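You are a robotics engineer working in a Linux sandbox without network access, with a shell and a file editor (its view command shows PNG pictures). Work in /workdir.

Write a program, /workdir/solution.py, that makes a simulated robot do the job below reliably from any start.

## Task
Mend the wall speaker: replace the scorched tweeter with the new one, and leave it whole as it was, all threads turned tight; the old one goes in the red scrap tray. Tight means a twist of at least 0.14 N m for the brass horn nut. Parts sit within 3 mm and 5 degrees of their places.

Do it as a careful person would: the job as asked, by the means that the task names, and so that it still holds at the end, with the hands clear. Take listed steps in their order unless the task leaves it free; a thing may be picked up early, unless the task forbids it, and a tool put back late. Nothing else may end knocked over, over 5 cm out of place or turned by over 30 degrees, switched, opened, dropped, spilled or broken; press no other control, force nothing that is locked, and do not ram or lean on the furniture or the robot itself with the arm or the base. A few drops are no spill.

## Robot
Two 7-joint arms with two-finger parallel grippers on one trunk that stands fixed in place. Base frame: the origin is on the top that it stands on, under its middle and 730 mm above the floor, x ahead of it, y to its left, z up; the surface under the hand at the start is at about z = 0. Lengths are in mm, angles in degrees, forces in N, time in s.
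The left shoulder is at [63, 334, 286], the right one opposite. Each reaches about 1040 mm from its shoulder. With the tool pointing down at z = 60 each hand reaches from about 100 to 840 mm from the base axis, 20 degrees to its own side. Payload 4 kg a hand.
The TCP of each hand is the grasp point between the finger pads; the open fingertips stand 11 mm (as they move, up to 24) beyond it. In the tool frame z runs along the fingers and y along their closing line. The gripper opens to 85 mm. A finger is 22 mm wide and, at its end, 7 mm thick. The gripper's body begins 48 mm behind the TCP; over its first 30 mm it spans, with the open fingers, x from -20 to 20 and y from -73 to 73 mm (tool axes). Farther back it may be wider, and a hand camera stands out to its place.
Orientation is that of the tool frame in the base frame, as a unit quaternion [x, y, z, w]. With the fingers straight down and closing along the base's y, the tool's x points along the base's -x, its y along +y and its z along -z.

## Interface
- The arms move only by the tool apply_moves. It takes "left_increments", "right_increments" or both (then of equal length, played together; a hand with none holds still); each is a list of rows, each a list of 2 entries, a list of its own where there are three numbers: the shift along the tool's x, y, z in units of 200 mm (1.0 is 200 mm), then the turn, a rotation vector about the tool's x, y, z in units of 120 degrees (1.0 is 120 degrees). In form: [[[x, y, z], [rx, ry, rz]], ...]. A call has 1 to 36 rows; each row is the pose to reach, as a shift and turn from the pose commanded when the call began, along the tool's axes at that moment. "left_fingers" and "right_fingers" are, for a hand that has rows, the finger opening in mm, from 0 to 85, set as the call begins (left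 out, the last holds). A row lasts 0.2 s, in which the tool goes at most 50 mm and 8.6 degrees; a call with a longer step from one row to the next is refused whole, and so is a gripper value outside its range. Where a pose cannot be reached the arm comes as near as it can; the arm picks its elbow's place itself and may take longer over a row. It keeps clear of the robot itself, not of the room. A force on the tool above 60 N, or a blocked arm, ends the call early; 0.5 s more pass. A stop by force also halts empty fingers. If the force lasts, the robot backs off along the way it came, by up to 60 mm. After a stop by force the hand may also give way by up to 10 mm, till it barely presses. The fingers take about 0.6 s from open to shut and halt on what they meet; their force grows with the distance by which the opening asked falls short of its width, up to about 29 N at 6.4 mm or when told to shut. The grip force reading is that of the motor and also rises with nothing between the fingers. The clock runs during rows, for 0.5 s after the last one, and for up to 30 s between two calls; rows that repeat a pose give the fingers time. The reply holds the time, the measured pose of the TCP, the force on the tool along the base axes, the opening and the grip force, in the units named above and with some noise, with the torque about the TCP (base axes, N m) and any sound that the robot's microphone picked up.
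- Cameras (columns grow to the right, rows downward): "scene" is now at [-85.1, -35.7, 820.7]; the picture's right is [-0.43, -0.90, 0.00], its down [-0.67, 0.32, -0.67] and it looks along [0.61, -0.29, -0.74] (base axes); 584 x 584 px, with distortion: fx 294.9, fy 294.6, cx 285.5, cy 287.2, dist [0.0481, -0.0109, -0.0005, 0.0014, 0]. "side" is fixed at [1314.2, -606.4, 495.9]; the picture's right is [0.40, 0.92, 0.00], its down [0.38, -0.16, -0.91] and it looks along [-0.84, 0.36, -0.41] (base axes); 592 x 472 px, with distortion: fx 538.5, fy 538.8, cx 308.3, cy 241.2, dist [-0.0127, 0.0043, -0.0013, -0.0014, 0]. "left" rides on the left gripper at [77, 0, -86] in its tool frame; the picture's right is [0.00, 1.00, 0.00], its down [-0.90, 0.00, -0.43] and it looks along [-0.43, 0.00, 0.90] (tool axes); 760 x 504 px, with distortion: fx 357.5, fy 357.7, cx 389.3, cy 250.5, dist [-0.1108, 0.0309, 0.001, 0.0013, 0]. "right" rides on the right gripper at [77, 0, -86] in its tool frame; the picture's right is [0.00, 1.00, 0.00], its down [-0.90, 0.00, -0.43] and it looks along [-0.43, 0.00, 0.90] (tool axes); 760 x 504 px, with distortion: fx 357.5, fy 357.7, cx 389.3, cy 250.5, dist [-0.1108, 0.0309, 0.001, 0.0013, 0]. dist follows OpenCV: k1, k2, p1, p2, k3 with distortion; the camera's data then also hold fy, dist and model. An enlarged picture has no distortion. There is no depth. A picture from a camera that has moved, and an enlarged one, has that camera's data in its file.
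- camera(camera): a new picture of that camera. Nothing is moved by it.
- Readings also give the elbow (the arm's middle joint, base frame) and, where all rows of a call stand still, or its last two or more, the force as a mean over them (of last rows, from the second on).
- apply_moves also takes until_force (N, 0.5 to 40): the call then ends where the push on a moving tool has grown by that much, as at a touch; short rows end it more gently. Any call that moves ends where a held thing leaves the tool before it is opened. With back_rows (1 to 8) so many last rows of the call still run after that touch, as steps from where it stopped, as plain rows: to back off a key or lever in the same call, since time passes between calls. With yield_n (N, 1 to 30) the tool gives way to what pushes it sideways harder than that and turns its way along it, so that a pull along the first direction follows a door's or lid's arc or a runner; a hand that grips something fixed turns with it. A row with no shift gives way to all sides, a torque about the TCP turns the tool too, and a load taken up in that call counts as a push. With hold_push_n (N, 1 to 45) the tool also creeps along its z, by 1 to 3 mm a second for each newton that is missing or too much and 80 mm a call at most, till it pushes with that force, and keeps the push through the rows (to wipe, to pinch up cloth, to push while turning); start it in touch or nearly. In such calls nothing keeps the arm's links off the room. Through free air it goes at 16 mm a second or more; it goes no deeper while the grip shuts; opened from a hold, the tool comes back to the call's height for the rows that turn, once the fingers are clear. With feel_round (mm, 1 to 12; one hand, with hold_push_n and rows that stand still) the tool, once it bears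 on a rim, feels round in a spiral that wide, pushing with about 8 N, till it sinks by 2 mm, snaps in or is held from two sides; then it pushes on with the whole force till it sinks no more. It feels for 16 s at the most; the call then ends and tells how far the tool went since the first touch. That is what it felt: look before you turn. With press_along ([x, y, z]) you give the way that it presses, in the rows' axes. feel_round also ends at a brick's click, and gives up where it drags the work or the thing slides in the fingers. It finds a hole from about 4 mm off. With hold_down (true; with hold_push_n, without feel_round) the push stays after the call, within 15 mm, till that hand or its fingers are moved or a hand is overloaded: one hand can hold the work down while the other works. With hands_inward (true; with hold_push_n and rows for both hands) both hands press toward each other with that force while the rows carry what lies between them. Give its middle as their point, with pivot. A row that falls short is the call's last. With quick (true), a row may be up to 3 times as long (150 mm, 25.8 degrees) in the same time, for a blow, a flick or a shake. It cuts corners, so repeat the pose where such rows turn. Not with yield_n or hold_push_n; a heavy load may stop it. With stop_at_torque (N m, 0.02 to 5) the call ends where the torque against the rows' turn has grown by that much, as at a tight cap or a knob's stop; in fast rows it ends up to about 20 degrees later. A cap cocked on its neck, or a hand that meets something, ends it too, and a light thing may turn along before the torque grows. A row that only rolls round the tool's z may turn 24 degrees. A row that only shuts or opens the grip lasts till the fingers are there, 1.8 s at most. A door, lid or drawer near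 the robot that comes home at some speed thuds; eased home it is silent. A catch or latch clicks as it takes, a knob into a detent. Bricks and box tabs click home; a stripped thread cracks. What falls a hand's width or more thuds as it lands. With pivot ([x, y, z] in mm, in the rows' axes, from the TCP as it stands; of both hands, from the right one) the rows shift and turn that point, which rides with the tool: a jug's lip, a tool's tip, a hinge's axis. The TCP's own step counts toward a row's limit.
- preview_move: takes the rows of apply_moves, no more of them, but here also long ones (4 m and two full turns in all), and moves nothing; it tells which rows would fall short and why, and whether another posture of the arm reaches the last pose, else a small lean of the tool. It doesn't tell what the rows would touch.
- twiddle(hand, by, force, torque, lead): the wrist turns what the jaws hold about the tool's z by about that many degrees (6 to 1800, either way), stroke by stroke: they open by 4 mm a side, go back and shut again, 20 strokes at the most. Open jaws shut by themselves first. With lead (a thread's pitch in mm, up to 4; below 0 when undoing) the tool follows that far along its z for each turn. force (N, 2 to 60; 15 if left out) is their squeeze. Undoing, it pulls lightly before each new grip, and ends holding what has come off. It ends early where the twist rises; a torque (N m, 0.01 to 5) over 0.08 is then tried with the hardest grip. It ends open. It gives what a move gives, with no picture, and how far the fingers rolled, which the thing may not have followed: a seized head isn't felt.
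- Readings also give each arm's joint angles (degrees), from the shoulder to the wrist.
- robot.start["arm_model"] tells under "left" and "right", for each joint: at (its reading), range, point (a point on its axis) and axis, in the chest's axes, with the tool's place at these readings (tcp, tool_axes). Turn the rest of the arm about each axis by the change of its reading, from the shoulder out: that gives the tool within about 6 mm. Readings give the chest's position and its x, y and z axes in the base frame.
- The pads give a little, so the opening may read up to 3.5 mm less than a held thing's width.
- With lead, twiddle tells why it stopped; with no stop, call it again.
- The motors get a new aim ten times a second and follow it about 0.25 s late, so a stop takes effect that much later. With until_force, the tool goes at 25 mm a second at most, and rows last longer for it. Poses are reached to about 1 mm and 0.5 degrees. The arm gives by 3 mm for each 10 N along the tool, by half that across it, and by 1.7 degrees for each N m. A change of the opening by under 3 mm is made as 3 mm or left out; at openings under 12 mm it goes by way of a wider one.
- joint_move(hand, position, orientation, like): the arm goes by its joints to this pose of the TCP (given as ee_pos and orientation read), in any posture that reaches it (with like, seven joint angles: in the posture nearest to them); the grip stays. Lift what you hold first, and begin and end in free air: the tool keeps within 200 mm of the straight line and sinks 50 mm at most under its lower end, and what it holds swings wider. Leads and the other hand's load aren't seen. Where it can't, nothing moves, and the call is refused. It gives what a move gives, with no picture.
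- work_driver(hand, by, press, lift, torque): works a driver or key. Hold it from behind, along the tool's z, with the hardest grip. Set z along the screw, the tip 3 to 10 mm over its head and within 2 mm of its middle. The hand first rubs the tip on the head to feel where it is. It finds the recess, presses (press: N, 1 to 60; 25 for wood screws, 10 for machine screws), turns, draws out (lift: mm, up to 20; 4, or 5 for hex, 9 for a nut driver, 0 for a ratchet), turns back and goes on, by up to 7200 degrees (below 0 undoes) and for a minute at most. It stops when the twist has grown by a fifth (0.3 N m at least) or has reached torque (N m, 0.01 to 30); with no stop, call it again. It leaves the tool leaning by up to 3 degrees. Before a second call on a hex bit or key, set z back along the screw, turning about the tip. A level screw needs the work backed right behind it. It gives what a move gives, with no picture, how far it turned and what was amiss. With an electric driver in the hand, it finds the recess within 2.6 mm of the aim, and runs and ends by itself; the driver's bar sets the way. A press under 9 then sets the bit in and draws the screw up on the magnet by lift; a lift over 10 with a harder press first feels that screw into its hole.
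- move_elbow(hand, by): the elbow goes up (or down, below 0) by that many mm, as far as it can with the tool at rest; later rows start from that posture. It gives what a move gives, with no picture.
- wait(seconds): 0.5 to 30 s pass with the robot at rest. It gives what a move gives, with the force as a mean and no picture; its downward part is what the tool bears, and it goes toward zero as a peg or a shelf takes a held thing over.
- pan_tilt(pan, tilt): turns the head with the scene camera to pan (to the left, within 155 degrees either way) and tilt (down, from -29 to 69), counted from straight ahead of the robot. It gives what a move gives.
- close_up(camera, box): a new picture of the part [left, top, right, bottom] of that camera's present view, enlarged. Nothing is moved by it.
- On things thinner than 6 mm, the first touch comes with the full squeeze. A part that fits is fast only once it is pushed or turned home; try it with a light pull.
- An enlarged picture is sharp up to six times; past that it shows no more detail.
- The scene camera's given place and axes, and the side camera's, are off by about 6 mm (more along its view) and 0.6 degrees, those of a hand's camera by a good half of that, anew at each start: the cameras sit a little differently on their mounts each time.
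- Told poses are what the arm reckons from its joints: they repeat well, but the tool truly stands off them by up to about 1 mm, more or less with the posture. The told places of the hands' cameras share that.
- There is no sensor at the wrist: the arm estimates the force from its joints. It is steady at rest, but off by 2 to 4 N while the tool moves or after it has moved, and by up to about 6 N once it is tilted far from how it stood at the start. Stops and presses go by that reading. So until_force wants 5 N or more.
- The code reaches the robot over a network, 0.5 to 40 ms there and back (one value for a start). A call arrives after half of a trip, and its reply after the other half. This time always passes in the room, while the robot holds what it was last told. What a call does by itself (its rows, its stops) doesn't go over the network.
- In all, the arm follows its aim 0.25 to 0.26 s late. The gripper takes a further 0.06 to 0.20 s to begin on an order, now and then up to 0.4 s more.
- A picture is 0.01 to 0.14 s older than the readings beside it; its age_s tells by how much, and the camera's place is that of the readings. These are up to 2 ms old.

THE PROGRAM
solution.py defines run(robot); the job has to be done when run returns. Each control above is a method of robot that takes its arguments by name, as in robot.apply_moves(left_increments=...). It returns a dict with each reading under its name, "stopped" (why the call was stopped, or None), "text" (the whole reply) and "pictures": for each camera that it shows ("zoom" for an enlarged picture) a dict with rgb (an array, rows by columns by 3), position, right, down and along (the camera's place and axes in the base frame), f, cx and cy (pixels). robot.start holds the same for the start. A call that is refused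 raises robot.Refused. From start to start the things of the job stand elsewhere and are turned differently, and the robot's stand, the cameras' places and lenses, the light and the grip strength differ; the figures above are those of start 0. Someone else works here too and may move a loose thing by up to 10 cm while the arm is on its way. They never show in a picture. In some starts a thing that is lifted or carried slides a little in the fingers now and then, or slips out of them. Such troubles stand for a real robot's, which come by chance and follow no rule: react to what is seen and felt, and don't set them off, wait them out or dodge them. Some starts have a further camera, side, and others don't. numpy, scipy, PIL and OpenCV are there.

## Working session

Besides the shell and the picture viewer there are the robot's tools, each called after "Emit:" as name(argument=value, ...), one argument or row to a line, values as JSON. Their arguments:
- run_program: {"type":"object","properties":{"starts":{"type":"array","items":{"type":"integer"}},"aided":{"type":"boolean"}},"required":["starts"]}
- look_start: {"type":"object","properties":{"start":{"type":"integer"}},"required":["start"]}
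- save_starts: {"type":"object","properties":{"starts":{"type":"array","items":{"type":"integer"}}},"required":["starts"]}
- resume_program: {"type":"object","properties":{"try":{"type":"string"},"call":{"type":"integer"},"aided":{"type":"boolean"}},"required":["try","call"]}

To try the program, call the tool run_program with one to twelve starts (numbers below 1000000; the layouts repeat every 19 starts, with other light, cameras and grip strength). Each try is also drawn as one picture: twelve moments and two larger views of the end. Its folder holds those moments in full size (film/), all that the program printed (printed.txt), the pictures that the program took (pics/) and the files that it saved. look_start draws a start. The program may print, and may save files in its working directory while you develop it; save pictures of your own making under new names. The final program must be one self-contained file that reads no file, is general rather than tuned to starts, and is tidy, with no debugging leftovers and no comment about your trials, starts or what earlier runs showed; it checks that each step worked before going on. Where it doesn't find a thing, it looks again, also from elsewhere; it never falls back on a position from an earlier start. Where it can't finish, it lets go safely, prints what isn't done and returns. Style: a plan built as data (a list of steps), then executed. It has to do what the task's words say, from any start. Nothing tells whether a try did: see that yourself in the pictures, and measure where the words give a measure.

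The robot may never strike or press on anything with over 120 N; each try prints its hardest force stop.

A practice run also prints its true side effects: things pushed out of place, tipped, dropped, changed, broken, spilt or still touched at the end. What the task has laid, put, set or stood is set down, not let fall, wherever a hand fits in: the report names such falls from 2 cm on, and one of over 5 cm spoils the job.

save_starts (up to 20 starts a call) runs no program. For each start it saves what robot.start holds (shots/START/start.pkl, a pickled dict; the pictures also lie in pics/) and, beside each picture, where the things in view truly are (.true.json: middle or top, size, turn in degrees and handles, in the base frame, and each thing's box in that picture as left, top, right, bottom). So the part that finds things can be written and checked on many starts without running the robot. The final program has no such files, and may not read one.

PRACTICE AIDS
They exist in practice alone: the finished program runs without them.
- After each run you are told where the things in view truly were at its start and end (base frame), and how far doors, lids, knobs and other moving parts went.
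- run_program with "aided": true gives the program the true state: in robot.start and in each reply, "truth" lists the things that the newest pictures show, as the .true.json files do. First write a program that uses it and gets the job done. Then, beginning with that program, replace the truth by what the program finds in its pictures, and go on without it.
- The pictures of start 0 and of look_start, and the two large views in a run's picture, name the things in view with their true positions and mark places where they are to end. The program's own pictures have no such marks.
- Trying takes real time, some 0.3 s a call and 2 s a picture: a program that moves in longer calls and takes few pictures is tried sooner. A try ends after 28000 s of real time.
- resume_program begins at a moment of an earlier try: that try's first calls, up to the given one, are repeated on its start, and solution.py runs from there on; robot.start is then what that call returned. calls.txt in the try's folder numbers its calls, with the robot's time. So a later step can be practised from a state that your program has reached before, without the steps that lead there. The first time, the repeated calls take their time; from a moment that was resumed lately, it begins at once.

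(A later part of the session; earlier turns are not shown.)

View /workdir/pics/a.png

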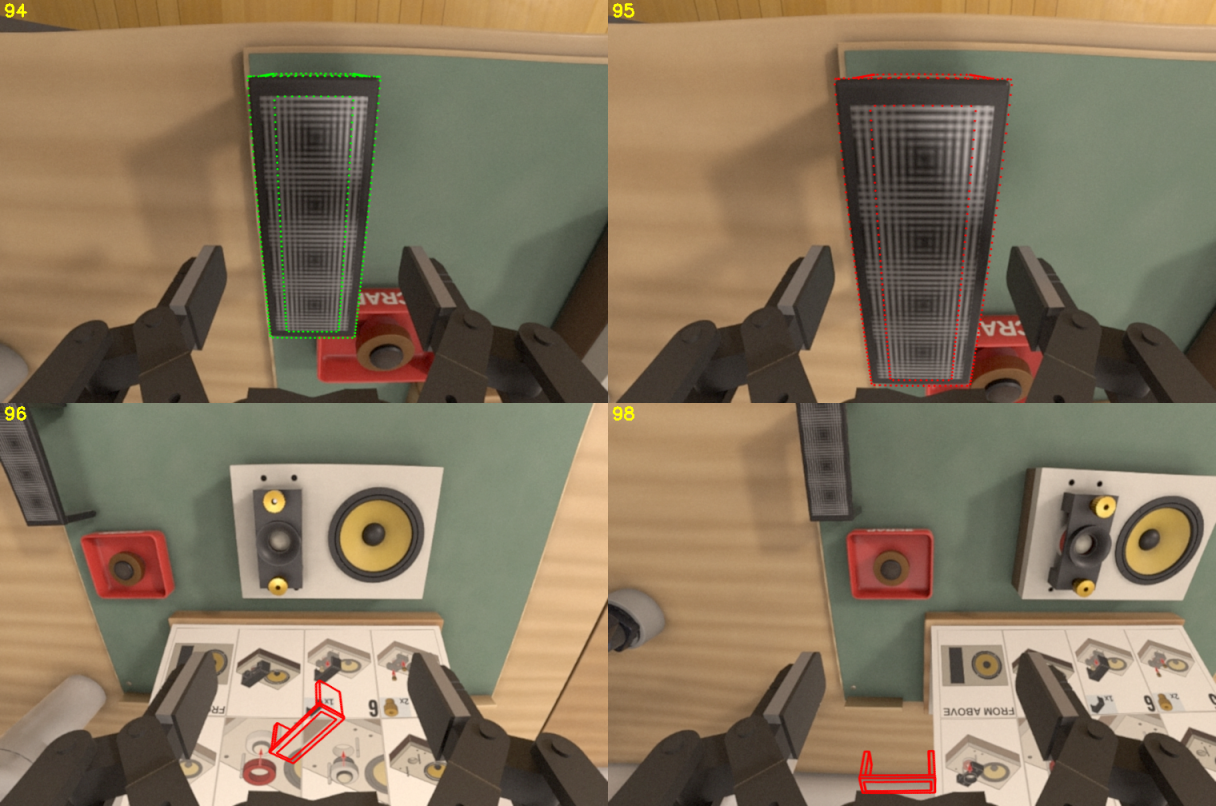

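```bash
cd /workdir && cat src/a_model.py src/b_vision.py
```

```text
"""Replace the scorched tweeter of a wall speaker.

Every thing of the job is modelled as a few coloured blocks and drums. The models serve to find
the things in the pictures of the hand camera, to measure how a part sits in the fingers and to
keep the hand clear of its surroundings. Lengths are in mm, angles in degrees; a pose is a
4 x 4 matrix in the base frame.
"""
import math
from collections import namedtuple
from itertools import product

import cv2
import numpy as np
from scipy import ndimage
from scipy.optimize import least_squares
from scipy.spatial.transform import Rotation


class Trouble(Exception):
    """A step went wrong, and may be tried again."""


# ---------------------------------------------------------------------------------------- poses

inv = np.linalg.inv
norm = np.linalg.norm


def pose(at=(0, 0, 0), turn=(0, 0, 0)):
    """The pose with this position and this rotation vector."""
    result = np.eye(4)
    result[:3, :3] = Rotation.from_rotvec(np.array(turn, float), degrees=True).as_matrix()
    result[:3, 3] = at
    return result


def frame(at, axes):
    result = pose(at)
    result[:3, :3] = Rotation.from_matrix(axes).as_matrix()
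    return result


def shift(x=0.0, y=0.0, z=0.0):
    return pose((x, y, z))


def spin(x=0.0, y=0.0, z=0.0):
    return pose(turn=(x, y, z))


def carried(by, points):
    return np.asarray(points, float) @ by[:3, :3].T + by[:3, 3]


def turn_of(matrix):
    return Rotation.from_matrix(matrix[:3, :3]).as_rotvec(degrees=True)


def heading(vector):
    return math.degrees(math.atan2(vector[1], vector[0]))


def wrapped(angle, period=360):
    return (angle + period / 2) % period - period / 2


def angle_between(a, b):
    return math.degrees(math.acos(np.clip(a @ b, -1, 1)))


def between(start, goal, share):
    """The pose that lies this share of the way from start to goal."""
    step = inv(start) @ goal
    return start @ pose(share * step[:3, 3], share * turn_of(step))


def aimed(point, yaw, tilt=0, back=0):
    """The tool pointing down at a point from `back` away, with its x along the heading `yaw`
    and its fingers tilted that way by `tilt`."""
    return shift(*point) @ spin(z=yaw) @ spin(x=180) @ spin(y=tilt) @ shift(z=-back)


def unit(vectors):
    return vectors / np.maximum(norm(vectors, axis=-1, keepdims=True), 1e-9)


# --------------------------------------------------------------------------------------- shapes

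MAT_LEVEL = 10.0
GREEN, WHITE, SILVER, GREY = (82, 104, 95), (200, 200, 200), (230, 235, 245), (100, 102, 108)
DARK, RED, BROWN, WOOD = (46, 46, 50), (170, 48, 46), (100, 58, 30), (195, 162, 120)
BRASS, YELLOW, CREAM = (180, 140, 42), (188, 162, 74), (215, 215, 205)
PALETTE = (GREEN, WHITE, SILVER, GREY, DARK, RED, BROWN, WOOD, BRASS, YELLOW, CREAM)
VAGUE = (np.nan,) * 3
NO_EDGES, TOP_EDGES, ALL_EDGES = range(3)

Solid = namedtuple("Solid", "colour middle half round bore edges")


def block(colour, x, y, z, edges=ALL_EDGES):
    """A box; a single number for x or y means that far to either side."""
    spans = np.array([(-s, s) if np.isscalar(s) else sorted(s) for s in (x, y, z)], float)
    return Solid(colour, spans.mean(1), np.ptp(spans, axis=1) / 2, False, 0, edges)


def drum(colour, radius, z, at=(0, 0), bore=0, edges=ALL_EDGES):
    half = np.array([radius, radius, (z[1] - z[0]) / 2])
    return Solid(colour, np.array([*at, np.mean(z)]), half, True, bore, edges)


def outline(solid, spacing):
    """Points along the edges of a solid, each followed by the direction of its edge."""
    rows = []
    levels = (1, -1) if solid.edges != TOP_EDGES else (1,)
    if solid.round:
        for radius in filter(None, (solid.half[0], solid.bore)):
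            for t in np.linspace(0, 2 * np.pi, max(14, int(6.3 * radius / spacing)), False):
                c, s = math.cos(t), math.sin(t)
                rows += [(radius * c, radius * s, k * solid.half[2], -s, c, 0) for k in levels]
    else:
        for axis in (0, 1, 2)[:1 + len(levels)]:
            count = math.ceil(2 * solid.half[axis] / spacing)
            for t in (2 * np.arange(count) + 1) / count - 1:
                for signs in ((1, 1), (1, -1), (-1, 1), (-1, -1)):
                    point = np.insert(np.array(signs, float), axis, t)
                    if axis == 2 or point[2] in levels:
                        rows.append((*point * solid.half, *np.eye(3)[axis]))
    return np.array(rows) + (*solid.middle, 0, 0, 0)


class Shape:
    """Solids about an origin under their middle. `face` is the height of what shows from above,
    `period` the turn after which the shape looks the same (0 if it is round), `width` its size
    between the fingers and `grip` the height of the TCP when it is held. The true edges may be
    off those of the model by `rough`."""

    def __init__(self, solids, face=0, period=0, width=0, grip=0, spacing=3, rough=0.0):
        self.solids, self.face, self.period = solids, face, period
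        self.width, self.grip, self.rough = width, grip, rough
        self.points = np.vstack([outline(s._replace(edges=ALL_EDGES), 8)[:, :3] for s in solids])
        traced = [outline(s, spacing) for s in solids if s.edges != NO_EDGES]
        self.edges = np.vstack(traced) if traced else None
        self.radius = norm(self.points[:, :2], axis=1).max()

    def column(self):
        """Points that fill the space through which the shape is lowered into its place."""
        half = abs(self.points[:, :2]).max(0)
        spans = [np.linspace(-side, side, 2 + int(side / 7)) for side in half]
        points = np.stack(np.meshgrid(*spans, np.arange(0, 91, 15)), axis=-1).reshape(-1, 3)
        points[:, :2] *= self.radius / np.maximum(norm(points[:, :2], axis=1), self.radius)[:, None]
        return points


def tweeter(flange, dome):
    return Shape([drum(DARK, 19.5, (0, 16)), drum(flange, 25.8, (16, 28)),
                  drum(DARK, 14.7, (28, 33)), drum(dome, 12, (33, 34.5), edges=TOP_EDGES),
                  drum(dome, 6, (34.5, 38), edges=NO_EDGES)],
                 face=28, width=52, grip=38, spacing=2)


SIDES = (-1, 1)
WOOFER = (-120, 0)
SPEAKER = Shape(
    [block(VAGUE, (-193, 57), 85, (0, 48), NO_EDGES), block(WHITE, (-193, 57), 85, (48, 60), TOP_EDGES),
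     drum(DARK, 61.15, (60, 62.3), WOOFER, 56, TOP_EDGES), drum(DARK, 57, (59, 60), WOOFER, 0, NO_EDGES),
     drum(YELLOW, 45, (59, 59.5), WOOFER, 0, TOP_EDGES), drum(DARK, 14, (59, 60), WOOFER, 0, NO_EDGES)]
    + [drum(DARK, 3.7, (59, 60), (18 * i, 70.3 * j), 0, TOP_EDGES) for i in SIDES for j in SIDES]
    + [drum(VAGUE, 3, (60, 101), (0, 48 * j), 0, NO_EDGES) for j in SIDES],
    face=60, period=360, spacing=6)
TRAY_FLOOR = 4
TRAY = Shape(
    [block(RED, 57, 47, (3, TRAY_FLOOR), NO_EDGES)]
    + [block(RED, (56 * i, 59.5 * i), 43, (3, 31), TOP_EDGES) for i in SIDES]
    + [block(RED, 53, (46 * j, 49.5 * j), (3, 31), TOP_EDGES) for j in SIDES],
    face=25, period=180, spacing=5, rough=1)
GUARD = Shape(
    [block(DARK, 26.7, 75.8, (66.8, 72.7)), block(GREY, 21.4, 68, (72.7, 74.3), NO_EDGES),
     block(GREY, 16, 68, (72.7, 74.3), TOP_EDGES)]
    + [block(DARK, 24, (65.5 * j, 75.5 * j), (9, 66.8)) for j in SIDES]
    + [drum(DARK, 3, (0, 9), (18 * i, 70.3 * j), 0, NO_EDGES) for i in SIDES for j in SIDES],
    face=73, period=180, width=54, grip=75)
PLATE = Shape(
    [block(DARK, 27, 59, (23, 28), TOP_EDGES), drum(DARK, 25.6, (28, 39), edges=TOP_EDGES),
     drum(VAGUE, 16, (38, 39), edges=NO_EDGES)]
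    + [block(DARK, 27, (37 * j, 59 * j), (0, 23), NO_EDGES) for j in SIDES],
    face=28, period=180, width=54, grip=38, spacing=2)
NUT = Shape(
    [drum(BRASS, 7.5, (0, 11), edges=NO_EDGES), drum(BRASS, 10.55, (11, 23)),
     drum(DARK, 3.2, (22, 23.4), edges=TOP_EDGES)],
    face=23, width=21.5, grip=36, spacing=1.2, rough=0.2)
RING = Shape([drum(RED, 25.8, (0, 11), bore=16)], face=11, width=52, grip=21, spacing=2)

# `seat` is where a part's origin lies in the speaker's frame once it is fitted, `entry` how far
# above that it first meets its hole or stud.
Part = namedtuple("Part", "shape seat entry")
PARTS = {
    "guard": Part(GUARD, (0, 0, 51), 9),
    "first nut": Part(NUT, (0, -48, 88), 13),
    "second nut": Part(NUT, (0, 48, 88), 13),
    "horn plate": Part(PLATE, (0, 0, 60), 41),
    "spacer ring": Part(RING, (0, 0, 72), 10),
    "old tweeter": Part(tweeter(BROWN, DARK), (0, 0, 44), 16),
    "new tweeter": Part(tweeter(SILVER, CREAM), (0, 0, 44), 16),
}


def fingertip(opening):
    """How far the fingertips stand beyond the TCP."""
    return 24 - 13 * (opening / 85) ** 2


def hand_shape(opening):
    """The gripper and its camera in the tool frame."""
    gap, tip = opening / 2, fingertip(opening)
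    boxes = [(38, 45, (-220, -88)), (20, 45, (-90, -60)), ((-56, -30), 20, (-130, -78)),
             ((38, 102), 20, (-130, -72)), ((35, 82), 50, (-170, -130))]
    for j in SIDES:
        boxes += [(11, (j * gap, j * (gap + 7)), (tip - 40, tip)),
                  (11, (j * gap, j * (gap + 14)), (tip - 40, tip - 10)),
                  (15, (j * gap, j * (gap + 30)), (-48, tip - 36)),
                  (20, (j * (gap + 8), j * (62 + gap / 4)), (-78, -40))]
    return Shape([block(VAGUE, *box, NO_EDGES) for box in boxes])


class Body:
    """A shape at a pose."""

    def __init__(self, shape, place=None):
        self.shape, self.pose = shape, place

    @property
    def points(self):
        return carried(self.pose, self.shape.points)

    def distance(self, points):
        """From each point to the surface; below zero inside."""
        local = carried(inv(self.pose), points)
        nearest = np.full(len(points), np.inf)
        for solid in self.shape.solids:
            beyond = abs(local - solid.middle) - solid.half
            if solid.round:
                beyond[:, 0] = norm((local - solid.middle)[:, :2], axis=1) - solid.half[0]
                beyond = beyond[:, ::2]
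            gap = norm(np.maximum(beyond, 0), axis=1) + np.minimum(beyond.max(1), 0)
            nearest = np.minimum(nearest, gap)
        return nearest


def through_circle(start, rays, radius):
    """Where rays enter and leave an upright cylinder about the origin."""
    a = (rays[:, :2] ** 2).sum(1)
    b = rays[:, :2] @ start[:2]
    square = b * b - a * (start[:2] @ start[:2] - radius ** 2)
    root = np.sqrt(np.maximum(square, 0))
    return np.where(square > 0, (-b - root) / a, np.inf), (-b + root) / a


def cast(eye, targets, bodies):
    """How far the rays from the eye through the targets go, the colour that they meet and how
    well it is lit. Of two solids with much the same surface the later one shows."""
    depth, light = np.full(len(targets), np.inf), np.ones(len(targets))
    colour = np.tile(np.array(GREEN, float), (len(targets), 1))
    for body in bodies:
        rays = unit(targets - eye) @ body.pose[:3, :3] + 1e-9
        for solid in body.shape.solids:
            start = carried(inv(body.pose), eye) - solid.middle
            near = (-np.sign(rays) * solid.half - start) / rays
            far = (np.sign(rays) * solid.half - start) / rays
            enter, leave = near.max(1), far.min(1)
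            normal = -np.sign(rays) * (near == enter[:, None])
            if solid.round:
                wall, out = through_circle(start, rays, solid.half[0])
                enter, leave = np.maximum(wall, near[:, 2]), np.minimum(out, far[:, 2])
                outward = np.ones(len(rays))
                if solid.bore:
                    into, across = through_circle(start, rays, solid.bore)
                    hollow = (into <= enter) & (enter <= across)
                    enter, outward = np.where(hollow, across, enter), np.where(hollow, -1, 1)
                radial = unit((start + np.minimum(enter, 1e6)[:, None] * rays) * (1, 1, 0))
                normal = np.where((enter > near[:, 2])[:, None], radial * outward[:, None],
                                  -np.sign(rays) * (0, 0, 1))
            hit = (0 < enter) & (enter < leave) & (enter < depth + 0.9)
            depth[hit], colour[hit] = enter[hit], solid.colour
            light[hit] = 0.6 + 0.4 * np.maximum(normal[hit] @ body.pose[2, :3], 0)
    return depth, colour, light


# --------------------------------------------------------------------------------------- vision

NOMINAL_MOUNT = shift(77, 0, -86.2) @ spin(y=-25.5) @ spin(z=90)
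# Brightness, green against purple and red against blue; shadows change the first most.
OPPONENT = np.array([[0.12, 0.12, 0.12], [-0.5, 1, -0.5], [0.6, 0, -0.6]], np.float32)

# How freely a fit may shift and turn a body along and about its own x, y and z.
ON_MAT = (30, 30, 0, 0, 0, 15)
IN_FINGERS = (1, 10, 10, 12, 0, 1.5)
ANY_WAY = (10, 10, 10, 10, 10, 10)
FIXED = (0,) * 6

Match = namedtuple("Match", "keep target normal found telling")
Fit = namedtuple("Fit", "pose support seen mount")


class Shot:
    """A picture of the hand camera, with the tool's pose and the camera's place on the tool."""

    def __init__(self, picture, mount, balance, opening):
        self.rgb = (picture["rgb"] * balance).astype(np.float32)
        self.focal = np.array([picture["f"], picture.get("fy", picture["f"])])
        self.centre = np.array([picture["cx"], picture["cy"]]) - 0.5
        self.lens = np.array(picture.get("dist", np.zeros(5)), float)
        self.zoom = max(1.0, self.focal[0] / 500)
        self.tones = cv2.GaussianBlur(self.rgb, (0, 0), 0.8 * self.zoom) @ OPPONENT.T
        axes = np.column_stack([picture[k] for k in ("right", "down", "along")])
        self.tool = frame(picture["position"], axes) @ inv(NOMINAL_MOUNT)
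        self.mount = mount
        self.hand = Body(hand_shape(opening), self.tool)

    @property
    def eye(self):
        return (self.tool @ self.mount)[:3, 3]

    def pixels(self, points, mount=None):
        local = carried(inv(self.tool @ (self.mount if mount is None else mount)), points)
        x, y = np.clip(local[:, :2] / np.maximum(local[:, 2:], 1e-3), -2, 2).T
        k1, k2, p1, p2, _ = self.lens
        rr = x * x + y * y
        radial = 1 + k1 * rr + k2 * rr * rr
        bent = np.column_stack([x * radial + 2 * p1 * x * y + p2 * (rr + 2 * x * x),
                                y * radial + 2 * p2 * x * y + p1 * (rr + 2 * y * y)])
        return bent * self.focal + self.centre

    def shows(self, pixels):
        return ((pixels > 5) & (pixels < np.array(self.rgb.shape[1::-1]) - 6)).all(1)

    def likeness(self, colours, grid):
        """For each colour, how well it fits what is seen at a grid of points: 1 where no colour
        of the palette fits better."""
        where = self.pixels(grid.reshape(-1, 3)).reshape(*grid.shape[:2], 2).astype(np.float32)
        seen = hue(cv2.remap(cv2.GaussianBlur(self.rgb, (0, 0), 1), where, None, cv2.INTER_LINEAR))
        shown = self.shows(where.reshape(-1, 2)).reshape(grid.shape[:2])
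        misfit = {colour: ((seen - hue(colour)) ** 2).sum(2) for colour in PALETTE}
        least = np.min(list(misfit.values()), axis=0)
        return [shown * np.exp((least - misfit[colour]) / 0.025) for colour in colours]


def hue(rgb):
    """A colour in terms that change little with the light."""
    red, green, blue = np.moveaxis(np.log(np.asarray(rgb, np.float32) + 12), -1, 0)
    return np.stack([red - green, 0.6 * (blue - green), 0.18 * green], axis=-1)


def level_grid(middle, reach, cell, z):
    steps = np.arange(-round(reach / cell), round(reach / cell) + 1) * cell
    x, y = np.meshgrid(middle[0] + steps, middle[1] + steps)
    return np.dstack([x, y, np.full_like(x, z, dtype=float)])


def find_edges(shot, body, others, reach):
    """Look across each edge of the body that should show, up to `reach` pixels to either side,
    for the change of colour that belongs there. Either face of a crease may be the brighter."""
    points = carried(body.pose, body.shape.edges[:, :3])
    along = body.shape.edges[:, 3:] @ body.pose[:3, :3].T
    distance = norm(points - shot.eye, axis=1)
    aside = unit(np.cross(along, points - shot.eye))
    aside *= (1.3 * shot.zoom * distance / shot.focal[0])[:, None]
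    depth, colour, light = (np.split(result, 3) for result in cast(
        shot.eye, np.vstack([points, points + aside, points - aside]), [*others, body, shot.hand]))
    change = colour[1] * light[1][:, None] - colour[2] * light[2][:, None]
    change = np.nan_to_num(change) @ OPPONENT.T
    crease = (colour[1] == colour[2]).all(1)
    pixels = shot.pixels(points)
    keep = (depth[0] > distance - 1.5) & shot.shows(pixels)
    keep &= norm(change, axis=1) > np.where(crease, 4, 12)
    if not keep.any():
        return Match(keep, pixels[keep], pixels[keep], keep[keep], keep[keep])
    points, pixels, change, crease = points[keep], pixels[keep], change[keep], crease[keep]
    normal = unit(shot.pixels(points + 0.1 * along[keep]) - pixels) @ ((0, 1), (-1, 0))
    normal *= np.sign(((shot.pixels(points + aside[keep]) - pixels) * normal).sum(1))[:, None]

    steps = np.arange(-2 * reach - 4, 2 * reach + 5) * shot.zoom / 2
    lines = (pixels[:, None] + normal[:, None] * steps[:, None]).astype(np.float32)
    profile = cv2.remap(shot.tones, lines, None, cv2.INTER_CUBIC, borderMode=cv2.BORDER_REPLICATE)
    slope, steps = profile[:, 4:] - profile[:, :-4], steps[3:-3]
    strength = np.einsum("nkc,nc->nk", slope, unit(change))
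    strength[crease] = abs(strength[crease])
    likeness = np.clip(strength / (norm(slope, axis=2) + 1e-6), 0, 1)
    before, middle, after = strength[:, :-2], strength[:, 1:-1], strength[:, 2:]
    merit = np.where((middle >= before) & (middle > after), np.sqrt(np.maximum(middle, 0)), 0)
    merit *= likeness[:, 1:-1] ** 2 * np.exp(-0.5 * (steps / (reach * shot.zoom)) ** 2)
    best = np.arange(len(pixels)), merit.argmax(1)
    a, b, c = before[best], middle[best], after[best]
    offset = steps[best[1]] + shot.zoom / 4 * (a - c) / np.minimum(a - 2 * b + c, -1e-6)
    found = (merit[best] > 0) & (b > np.maximum(2.5, 0.06 * norm(change, axis=1)))
    return Match(keep, pixels + normal * offset[:, None], normal, found, ~crease)


def fit(shots, body, others, freedom, reaches=(12, 8, 5, 3, 2), mount_freedom=FIXED):
    """Move a body (and, given the freedom, the camera's mount) till its edges lie on those in
    the pictures. `support` is the share of them that do so in the end, `seen` their number."""
    pivot = shift(z=body.shape.face)
    scale = np.array([*freedom, *mount_freedom], float)
    if not body.shape.period:
        scale[5] = 0
    free = scale > 0
    mount = shots[0].mount

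    def poses(values):
        change = np.zeros(12)
        change[free] = values * scale[free]
        return (body.pose @ pivot @ pose(change[:3], change[3:6]) @ inv(pivot),
                mount @ pose(change[6:9], change[9:]))

    def misses(values):
        place, camera = poses(values)
        return np.concatenate([
            ((shot.pixels(carried(place, body.shape.edges[match.keep, :3]), camera) - match.target)
             * match.normal).sum(1)[match.found] / shot.zoom
            for shot, match in zip(shots, matches)])

    values = np.zeros(free.sum())
    for reach in reaches:
        place, camera = poses(values)
        for shot in shots:
            shot.mount = camera
        matches = [find_edges(shot, Body(body.shape, place), others, reach) for shot in shots]
        values = least_squares(lambda v: np.r_[misses(v), v], values, loss="cauchy",
                               f_scale=max(0.5, reach / 5), max_nfev=12).x
    place, camera = poses(values)
    telling = np.concatenate([match.telling[match.found] for match in matches])
    leeway = 1.3 + body.shape.rough * shots[0].focal[0] / shots[0].zoom / norm(place[:3, 3] - shots[0].eye)
    seen = int((abs(misses(values)[telling]) < leeway).sum())
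    return Fit(place, seen / max(1, sum(match.telling.sum() for match in matches)), seen, camera)


def edge_offsets(shot, body, others):
    """How far down the picture each level edge of the body shows from where it should."""
    match = find_edges(shot, body, others, 3)
    off = match.target - shot.pixels(carried(body.pose, body.shape.edges[match.keep, :3]))
    usable = match.found & (abs(match.normal[:, 1]) > 0.6)
    offsets = np.full(len(match.keep), np.nan)
    offsets[match.keep] = np.where(usable, off[:, 1] / shot.zoom, np.nan)
    return offsets


def sure(found, shape):
    return found.support > 0.55 and found.seen > 0.1 * len(shape.edges)


def candidates(shot, shape, level, others, count=6):
    """The poses, standing at this level, at which the picture looks most like the shape: its
    colours inside its outline, and its rim's colour not outside."""
    cell = float(np.clip(shape.radius / 20, 1.5, 4))
    below = shot.eye[2] - level - shape.face
    grid = level_grid(shot.eye, min(1.6 * below, 600), cell, level + shape.face)
    colours = list({solid.colour for solid in shape.solids} & set(PALETTE))
    coarse = grid[::3, ::3].reshape(-1, 3)
    hidden = cast(shot.eye, coarse, [*others, shot.hand])[0] < norm(coarse - shot.eye, axis=1)
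    hidden = hidden.reshape(grid[::3, ::3].shape[:2]).repeat(3, 0).repeat(3, 1)[:len(grid), :len(grid)]
    views = [view * ~hidden for view in shot.likeness(colours, grid)]
    patch = level_grid((0, 0), shape.radius + 4 * cell, cell, shape.face)
    best, best_yaw = np.zeros(grid.shape[:2]), np.zeros(grid.shape[:2])
    for yaw in range(0, shape.period or 1, 6):
        depth, seen, _ = cast(np.array([0, 0, 1e5]), patch.reshape(-1, 3), [Body(shape, spin(z=yaw))])
        inside = np.isfinite(depth).reshape(patch.shape[:2])
        areas = [(seen == colour).all(1).reshape(inside.shape) for colour in colours]
        rim = inside & ~ndimage.binary_erosion(inside)
        around = ndimage.binary_dilation(inside, iterations=3) & ~inside
        score = sum(cv2.filter2D(view, -1, area / np.sum(areas) - around * area[rim].mean() / around.sum(),
                                 borderType=cv2.BORDER_CONSTANT) for view, area in zip(views, areas))
        best_yaw[score > best] = yaw
        best = np.maximum(best, score)
    peaks = np.argwhere((best > 0.2) & (best == ndimage.maximum_filter(best, 9)))
    peaks = sorted(map(tuple, peaks), key=lambda peak: -best[peak])[:count]
    return [pose((*grid[peak][:2], level), (0, 0, best_yaw[peak])) for peak in peaks]


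def green_area(shots, grid):
    """The points of a grid at which the pictures show large patches of the mat's colour."""
    green = np.any([shot.likeness([GREEN], grid)[0] > 0.9 for shot in shots], axis=0)
    patches, _ = ndimage.label(ndimage.binary_opening(green, iterations=2))
    sizes = np.bincount(patches.ravel())[1:]
    return np.isin(patches, 1 + np.flatnonzero(sizes > max(150, 0.15 * sizes.max(initial=0))))


def find_mat(robot):
    """The middle of the mat as the head sees it, turning if it has to; None if it sees none."""
    grid = level_grid((300, 0), 900, 8, MAT_LEVEL)
    picture = robot.start["pictures"]["scene"]
    for pan in (None, -35, 35, 0):
        if pan is not None:
            robot.pan_tilt(pan=pan, tilt=45)
            picture = robot.camera(camera="scene")["pictures"]["scene"]
        green = green_area([Shot(picture, NOMINAL_MOUNT, np.ones(3), 85)], grid)
        if green.any():
            return grid[green].mean(0)
    return None


class Mat:
    """The mat's outline, and what stands on it besides the known bodies."""

    CELL, REACH = 4.0, 640

    def __init__(self, shots, middle, bodies):
        grid = level_grid(middle, self.REACH, self.CELL, MAT_LEVEL)
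        self.points = grid.reshape(-1, 3)
        green = green_area(shots, grid)
        if not green.any():
            raise Trouble("no mat is in sight")
        corners = cv2.convexHull(np.argwhere(green)[:, ::-1].astype(np.int32))
        whole = cv2.fillConvexPoly(np.zeros(green.shape, np.uint8), corners, 1) > 0
        known = np.min([body.distance(self.points) for body in bodies], axis=0) < 25
        strange = ndimage.binary_opening(whole & ~green & ~known.reshape(green.shape), iterations=3)
        self.to_border, self.to_strange = self.depth_in(whole), self.depth_in(~strange)
        self.clutter = []
        for rim in cv2.findContours(strange.astype(np.uint8), cv2.RETR_EXTERNAL, cv2.CHAIN_APPROX_NONE)[0]:
            at, size, yaw = cv2.minAreaRect(grid[rim[:, 0, 1], rim[:, 0, 0], :2].astype(np.float32))
            patch = Shape([block(VAGUE, size[0] / 2, size[1] / 2, (-1, 0), NO_EDGES)])
            self.clutter.append(Body(patch, pose((*at, MAT_LEVEL), (0, 0, yaw))))

    def depth_in(self, area):
        return self.CELL * (ndimage.distance_transform_edt(area) - ndimage.distance_transform_edt(~area))

    def read(self, chart, points):
        cells = (points[:, :2] - self.points[0, :2]) / self.CELL
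        return ndimage.map_coordinates(chart, cells.T[::-1], order=1, mode="nearest")

    def inside(self, points):
        """How far each point lies inside the mat's border."""
        return self.read(self.to_border, points)

    def distance(self, points):
        """From each point to the strange things, taken to rise steeply from a low foot."""
        gap = self.read(self.to_strange, points)
        return np.maximum(gap, (points[:, 2] - MAT_LEVEL - 35 + 2 * gap) / math.sqrt(5))
```

```bash
cd /workdir && cat src/c_arm.py && cat dev/debug.py dev/build.sh
```

```text
# ------------------------------------------------------------------------------------------ arm

class Arm:
    """One arm: its moves, its readings and its camera."""

    def __init__(self, robot, hand):
        self.robot, self.hand, self.reply = robot, hand, robot.start
        model = robot.start["arm_model"][hand]
        joints = np.array([*model["point"], model["tcp"]])
        self.shoulder = np.array(robot.start["chest position"]) + (*joints[0, :2], joints[1, 2])
        self.links = norm(np.diff(joints[1::2], axis=0), axis=1)
        self.bias = np.zeros(3)
        self.aim = self.pose
        self.load = 0
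        self.mount, self.balance = NOMINAL_MOUNT, np.ones(3)
        self.whole_view = None

    def read(self, what):
        return self.reply[f"{self.hand}_{what}"]

    @property
    def pose(self):
        axes = Rotation.from_quat(self.read("orientation")).as_matrix()
        return frame(np.array(self.read("ee_pos")) + self.bias, axes)

    def bearing(self, point):
        return heading(point - self.shoulder)

    def wrist(self, tool):
        return carried(tool, (0, 0, -self.links[2])) - self.shoulder

    def reaches(self, tool):
        wrist = self.wrist(tool)
        return (320 < norm(wrist) < self.links[:2].sum() - 22
                and abs(wrapped(heading(tool[:3, 0]) - heading(wrist))) < 135)

    def posture(self, tool):
        """Joint angles for this pose with the elbow straight up."""
        upper, lower, _ = self.links
        wrist = self.wrist(tool)
        span = min(norm(wrist), upper + lower - 1)
        outward = unit(wrist * (1, 1, 0))
        lift = math.acos((upper ** 2 + span ** 2 - lower ** 2) / (2 * upper * span))
        shoulder = 90 - math.degrees(math.asin(wrist[2] / norm(wrist)) + lift)
        elbow = math.degrees(math.acos((span ** 2 - upper ** 2 - lower ** 2) / (2 * upper * lower)))
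        tilt = math.degrees(math.asin(tool[:3, 2] @ outward))
        return [heading(wrist), shoulder, 0, elbow, 0, 180 - shoulder - elbow - tilt,
                wrapped(heading(tool[:3, 0]) - heading(wrist))]

    def call(self, control, goal=None, **arguments):
        """Run a control of the robot, keep track of the commanded pose, and notice a lost load."""
        self.reply = getattr(self.robot, control)(**arguments)
        short = goal is None or self.reply["stopped"] or norm((goal - self.pose)[:3, 3]) > 4
        self.aim = self.pose if short else goal
        if self.read("opening") < self.load - 6 and self.load:
            raise Trouble("the part has slipped from the fingers")
        return self.reply["stopped"]

    def move(self, goal, stride=30, rest=0, opening=None, **options):
        """Go straight to a pose, `stride` in a row. Returns why it stopped short, if it did."""
        start, step = self.aim, inv(self.aim) @ goal
        count = max(1, math.ceil(norm(step[:3, 3]) / stride), math.ceil(norm(turn_of(step)) / 7))
        if opening is not None:
            options[f"{self.hand}_fingers"] = float(min(opening, 85))
        return self.follow([between(start, goal, min(k / count, 1))
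                            for k in range(1, count + rest + 1)], **options)

    def follow(self, path, **options):
        for first in range(0, len(path), 36):
            leg = path[first:first + 36]
            steps = [inv(self.aim) @ row for row in leg]
            options[f"{self.hand}_increments"] = [
                [(row[:3, 3] / 200).tolist(), (turn_of(row) / 120).tolist()] for row in steps]
            if self.call("apply_moves", leg[-1], **options):
                return self.reply["stopped"]
        return None

    def go(self, goal, **options):
        """A move through free air, which has to arrive."""
        stopped = self.move(goal, **options)
        if stopped or norm(self.pose[:3, 3] - goal[:3, 3]) > 6:
            self.aim = self.pose
            raise Trouble(f"the hand did not arrive: {stopped or 'out of reach'}")

    def swing(self, goal):
        """Go to a pose by the joints, into the posture with the elbow up."""
        self.call("joint_move", goal, hand=self.hand, position=(goal[:3, 3] - self.bias).tolist(),
                  orientation=Rotation.from_matrix(goal[:3, :3]).as_quat().tolist(),
                  like=self.posture(goal))

    def centre(self, goal):
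        """Go to a pose, and take out what is left of the sideways error."""
        self.go(goal, stride=10, rest=2)
        for _ in range(3):
            error = (goal - self.pose)[:2, 3]
            if norm(error) < 0.7:
                break
            self.go(shift(*(error - 0.3 * unit(error))) @ self.aim, rest=2)
        self.aim[:2, 3] = goal[:2, 3]

    def feel_to(self, goal, force=5):
        """Go slowly until the hand touches. Tells whether it did; a stop counts as a touch only
        if the hand gets no farther when it tries again."""
        reached = None
        while self.move(goal, stride=2.5, until_force=force):
            left = norm(goal[:3, 3] - self.pose[:3, 3])
            if reached is not None and left > reached - 1.2:
                return True
            reached = left
        return False

    def press(self, depth):
        """Aim this far below what the hand rests on, and come back: some 1.5 N for each mm."""
        self.follow([shift(z=-depth * share) @ self.aim for share in (0.3, 0.6, 0.8, 1, 1, 1, 0.5, 0, 0)])
        return self.reply["text"]

    def fingers(self, opening):
        self.load = 0
        self.move(self.aim, opening=opening, rest=1)

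    def twiddle(self, by, lead, **options):
        return self.call("twiddle", hand=self.hand, by=by, lead=lead, force=20, **options)

    def look(self, at=None):
        """A picture of the hand camera, enlarged about some points if they are small in it."""
        picture = None
        if at is not None:
            pixels = self.whole_view.pixels(carried(self.whole_view.tool @ inv(self.pose), at))
            size = np.array(self.whole_view.rgb.shape[1::-1])
            share = max(0.3, ((np.ptp(pixels, axis=0) + 70) / size).max())
            if share < 0.7:
                corner = np.clip(pixels.min(0) + np.ptp(pixels, axis=0) / 2 - share * size / 2,
                                 0, size - share * size)
                box = [int(side) for side in (*corner, *(corner + share * size))]
                picture = self.robot.close_up(camera=self.hand, box=box)["pictures"]["zoom"]
        whole = picture is None
        if whole:
            picture = self.robot.camera(camera=self.hand)["pictures"][self.hand]
        shot = Shot(picture, self.mount, self.balance, self.read("opening"))
        if whole:
            self.whole_view = shot
        self.bias += 0.3 * (shot.tool - self.pose)[:3, 3]
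        return shot




# ======== development wrapper
import time, pickle, traceback
np.set_printoptions(suppress=True,precision=2,linewidth=200)
_log=open('log.txt','w'); _st={'pic':0,'call':0,'job':None,'fits':[]}
def _w(*a): print(*a,file=_log,flush=True)
def _S(T):
    j=_st['job']; B=j.speaker.pose if j and j.speaker.pose is not None else np.eye(4)
    B=B.copy(); B[2,3]=0; P=inv(B)@T
    return '[%.1f %.1f %.1f y%.1f t%.1f %.1f]'%(*P[:3,3],heading(P[:3,0]),*np.degrees(np.arcsin(P[2,:2].clip(-1,1))))
_call=Arm.call
def _callw(self,control,goal=None,**k):
    try: return _call(self,control,goal,**k)
    finally:
        _st['call']+=1; r=self.reply
        if control=='twiddle' and not _st.get('tw'): _st['tw']=1; _w(list(r))
        ex={a:b for a,b in k.items() if 'incr' not in a and a not in('hand','position','orientation','like')}
        extra=' '.join(l for l in r['text'].split('\n') if not l.startswith(('left','right','chest','head','time','stopped','picture')))
        _w(f"  c{_st['call']} t{r['time']:.0f}",control[:5],self.hand[0],_S(self.pose),'o%.1f'%self.read('opening'),'F',self.read('contact_force'),'q3 %d q7 %d'%tuple(self.read('joint angles')[2::4]),ex or '',('STOP '+r['stopped'][:90]) if r['stopped'] else '',extra)
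Arm.call=_callw
_look=Arm.look
def _lookw(self,at=None):
    s=_look(self,at); _st['pic']+=1; _st['call']+=1; s.n=_st['pic']; _w(f"  c{_st['call']} PIC {s.n} zoom {s.zoom:.1f}"); return s
Arm.look=_lookw
_fit=fit
def _name(shape):
    return next((n for n,p in PARTS.items() if p.shape is shape),'speaker' if shape is SPEAKER else 'tray' if shape is TRAY else '?')
def fit(shots,body,others,freedom,*a,**k):
    f=_fit(shots,body,others,freedom,*a,**k); d=inv(body.pose)@f.pose
    _w('      fit',_name(body.shape),'p%d'%getattr(shots[0],'n',0),_S(f.pose),'d',d[:3,3],turn_of(d),'sup %.2f'%f.support,f.seen,'free',''.join('1' if x else '0' for x in freedom))
    _st['fits'].append(dict(pic=getattr(shots[0],'n',0),name=_name(body.shape),guess=body.pose,pose=f.pose,freedom=freedom,mount=shots[0].mount,balance=_st['job'].arm.balance,opening=_st['job'].arm.read('opening'),others=[(_name(o.shape),o.pose) for o in others if _name(o.shape)!='?'],support=f.support))
    return f
def _wrap(n):
    f=getattr(Job,n)
    def g(self,*a,**k):
        _st['job']=self; _w('>',n,*[x for x in a if isinstance(x,str)])
        try: r=f(self,*a,**k)
        except Exception as e: _w('! ',n,repr(e)); raise
        if n in('check_grip','note_grip'): _w('     grip',self.grip[:3,3],'lean %.1f'%self.lean(),'seen',self.grip_as_seen[:3,3])
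        if n=='best_grasp': _w('     ',r)
        if n=='free_spot': _w('     ',_S(r))
        if n=='survey': _w('     mount',(self.arm.mount-NOMINAL_MOUNT)[:3,3],'balance',self.arm.balance,'speaker',self.speaker.pose[:3,3],'bias',self.arm.bias)
        return r
    g.__name__=n; setattr(Job,n,g); return f,g
_m=dict(_wrap(n) for n in ('clear_the_way','survey','bring_near','lay_aside','scrap','fit_part','screw_on','withdraw','recover','approach','close_on','check_grip','note_grip','best_grasp','free_spot','put','insert','release','check_seated','search'))
def _save(job,i,tag='state'):
    d=dict(i=i,call=_st['call'],pic=_st['pic'],speaker=job.speaker.pose,tray=job.tray.pose,parts={n:b.pose for n,b in job.parts.items()},mat=None if job.mat is None else {**job.mat.__dict__,'clutter':[(b.shape.solids[0].half,b.pose) for b in job.mat.clutter]},
      rest={k:v for k,v in job.__dict__.items() if k not in('arm','idle_arm','speaker','tray','parts','mat')},
      arm={k:v for k,v in job.arm.__dict__.items() if k not in('robot','whole_view','reply')},view=job.arm.whole_view and {k:v for k,v in job.arm.whole_view.__dict__.items() if k!='hand'},reply={k:v for k,v in job.arm.reply.items() if k!='pictures'})
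    pickle.dump(d,open(tag+'_%02d_c%d.pkl'%(i,_st['call']),'wb'))
def _restore(self,robot,middle):
    d=pickle.load(open(RESUME,'rb')); self.__dict__.update(d['rest']); _st.update(call=d['call'],pic=d['pic'],job=self)
    self.arm=Arm.__new__(Arm); self.arm.__dict__.update(d['arm']); self.arm.robot=robot; self.arm.reply=d['reply']
    self.arm.whole_view=Shot.__new__(Shot); self.arm.whole_view.__dict__.update(d['view'])
    self.speaker,self.tray=Body(SPEAKER,d['speaker']),Body(TRAY,d['tray']); self.parts={n:Body(PARTS[n].shape,p) for n,p in d['parts'].items()}
    self.mat=Mat.__new__(Mat); self.mat.__dict__.update(d['mat']); self.mat.clutter=[Body(Shape([block(VAGUE,h[0],h[1],(-1,0),NO_EDGES)]),p) for h,p in self.mat.clutter]
_rec=Job.recover
def _recw(job,*a):
    if job.mat: _save(job,_st['i'],'rec')
    return _rec(job,*a)
Job.recover=_recw
def _step(i,f):
    def g(job,*a):
        _st['i']=i
        if _st.pop('rec',0): _rec(job)
        if i>1: _save(job,i)
        _w('=== step',i,'call',_st['call']); return f(job,*a)
    g.__name__=f.__name__; return g
PLAN[:]=[(_step(i,_m.get(s[0],s[0])),*s[1:]) for i,s in enumerate(PLAN)]
RESUME=None
STEPS=None
#OPTIONS
if RESUME:
    find_mat=lambda robot:None; _st['rec']='/rec_' in RESUME
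    Job.__init__=_restore; PLAN[:]=PLAN[pickle.load(open(RESUME,'rb'))['i']:]
if STEPS: PLAN[:]=PLAN[:STEPS]
_run=run
def run(robot):
    t=time.time()
    try: _run(robot)
    except BaseException: print(traceback.format_exc()[-1500:])
    pickle.dump(_st['fits'],open('fits.pkl','wb')); print('real s',int(time.time()-t))
cd /workdir; cat src/a_model.py src/b_vision.py src/c_arm.py src/d_job.py > solution.py
if [ "$1" != final ]; then python - "$1" <<'X' >> solution.py
import sys
print(open('/workdir/dev/debug.py').read().replace('#OPTIONS',sys.argv[1]))
X
fi
python -m py_compile solution.py
```

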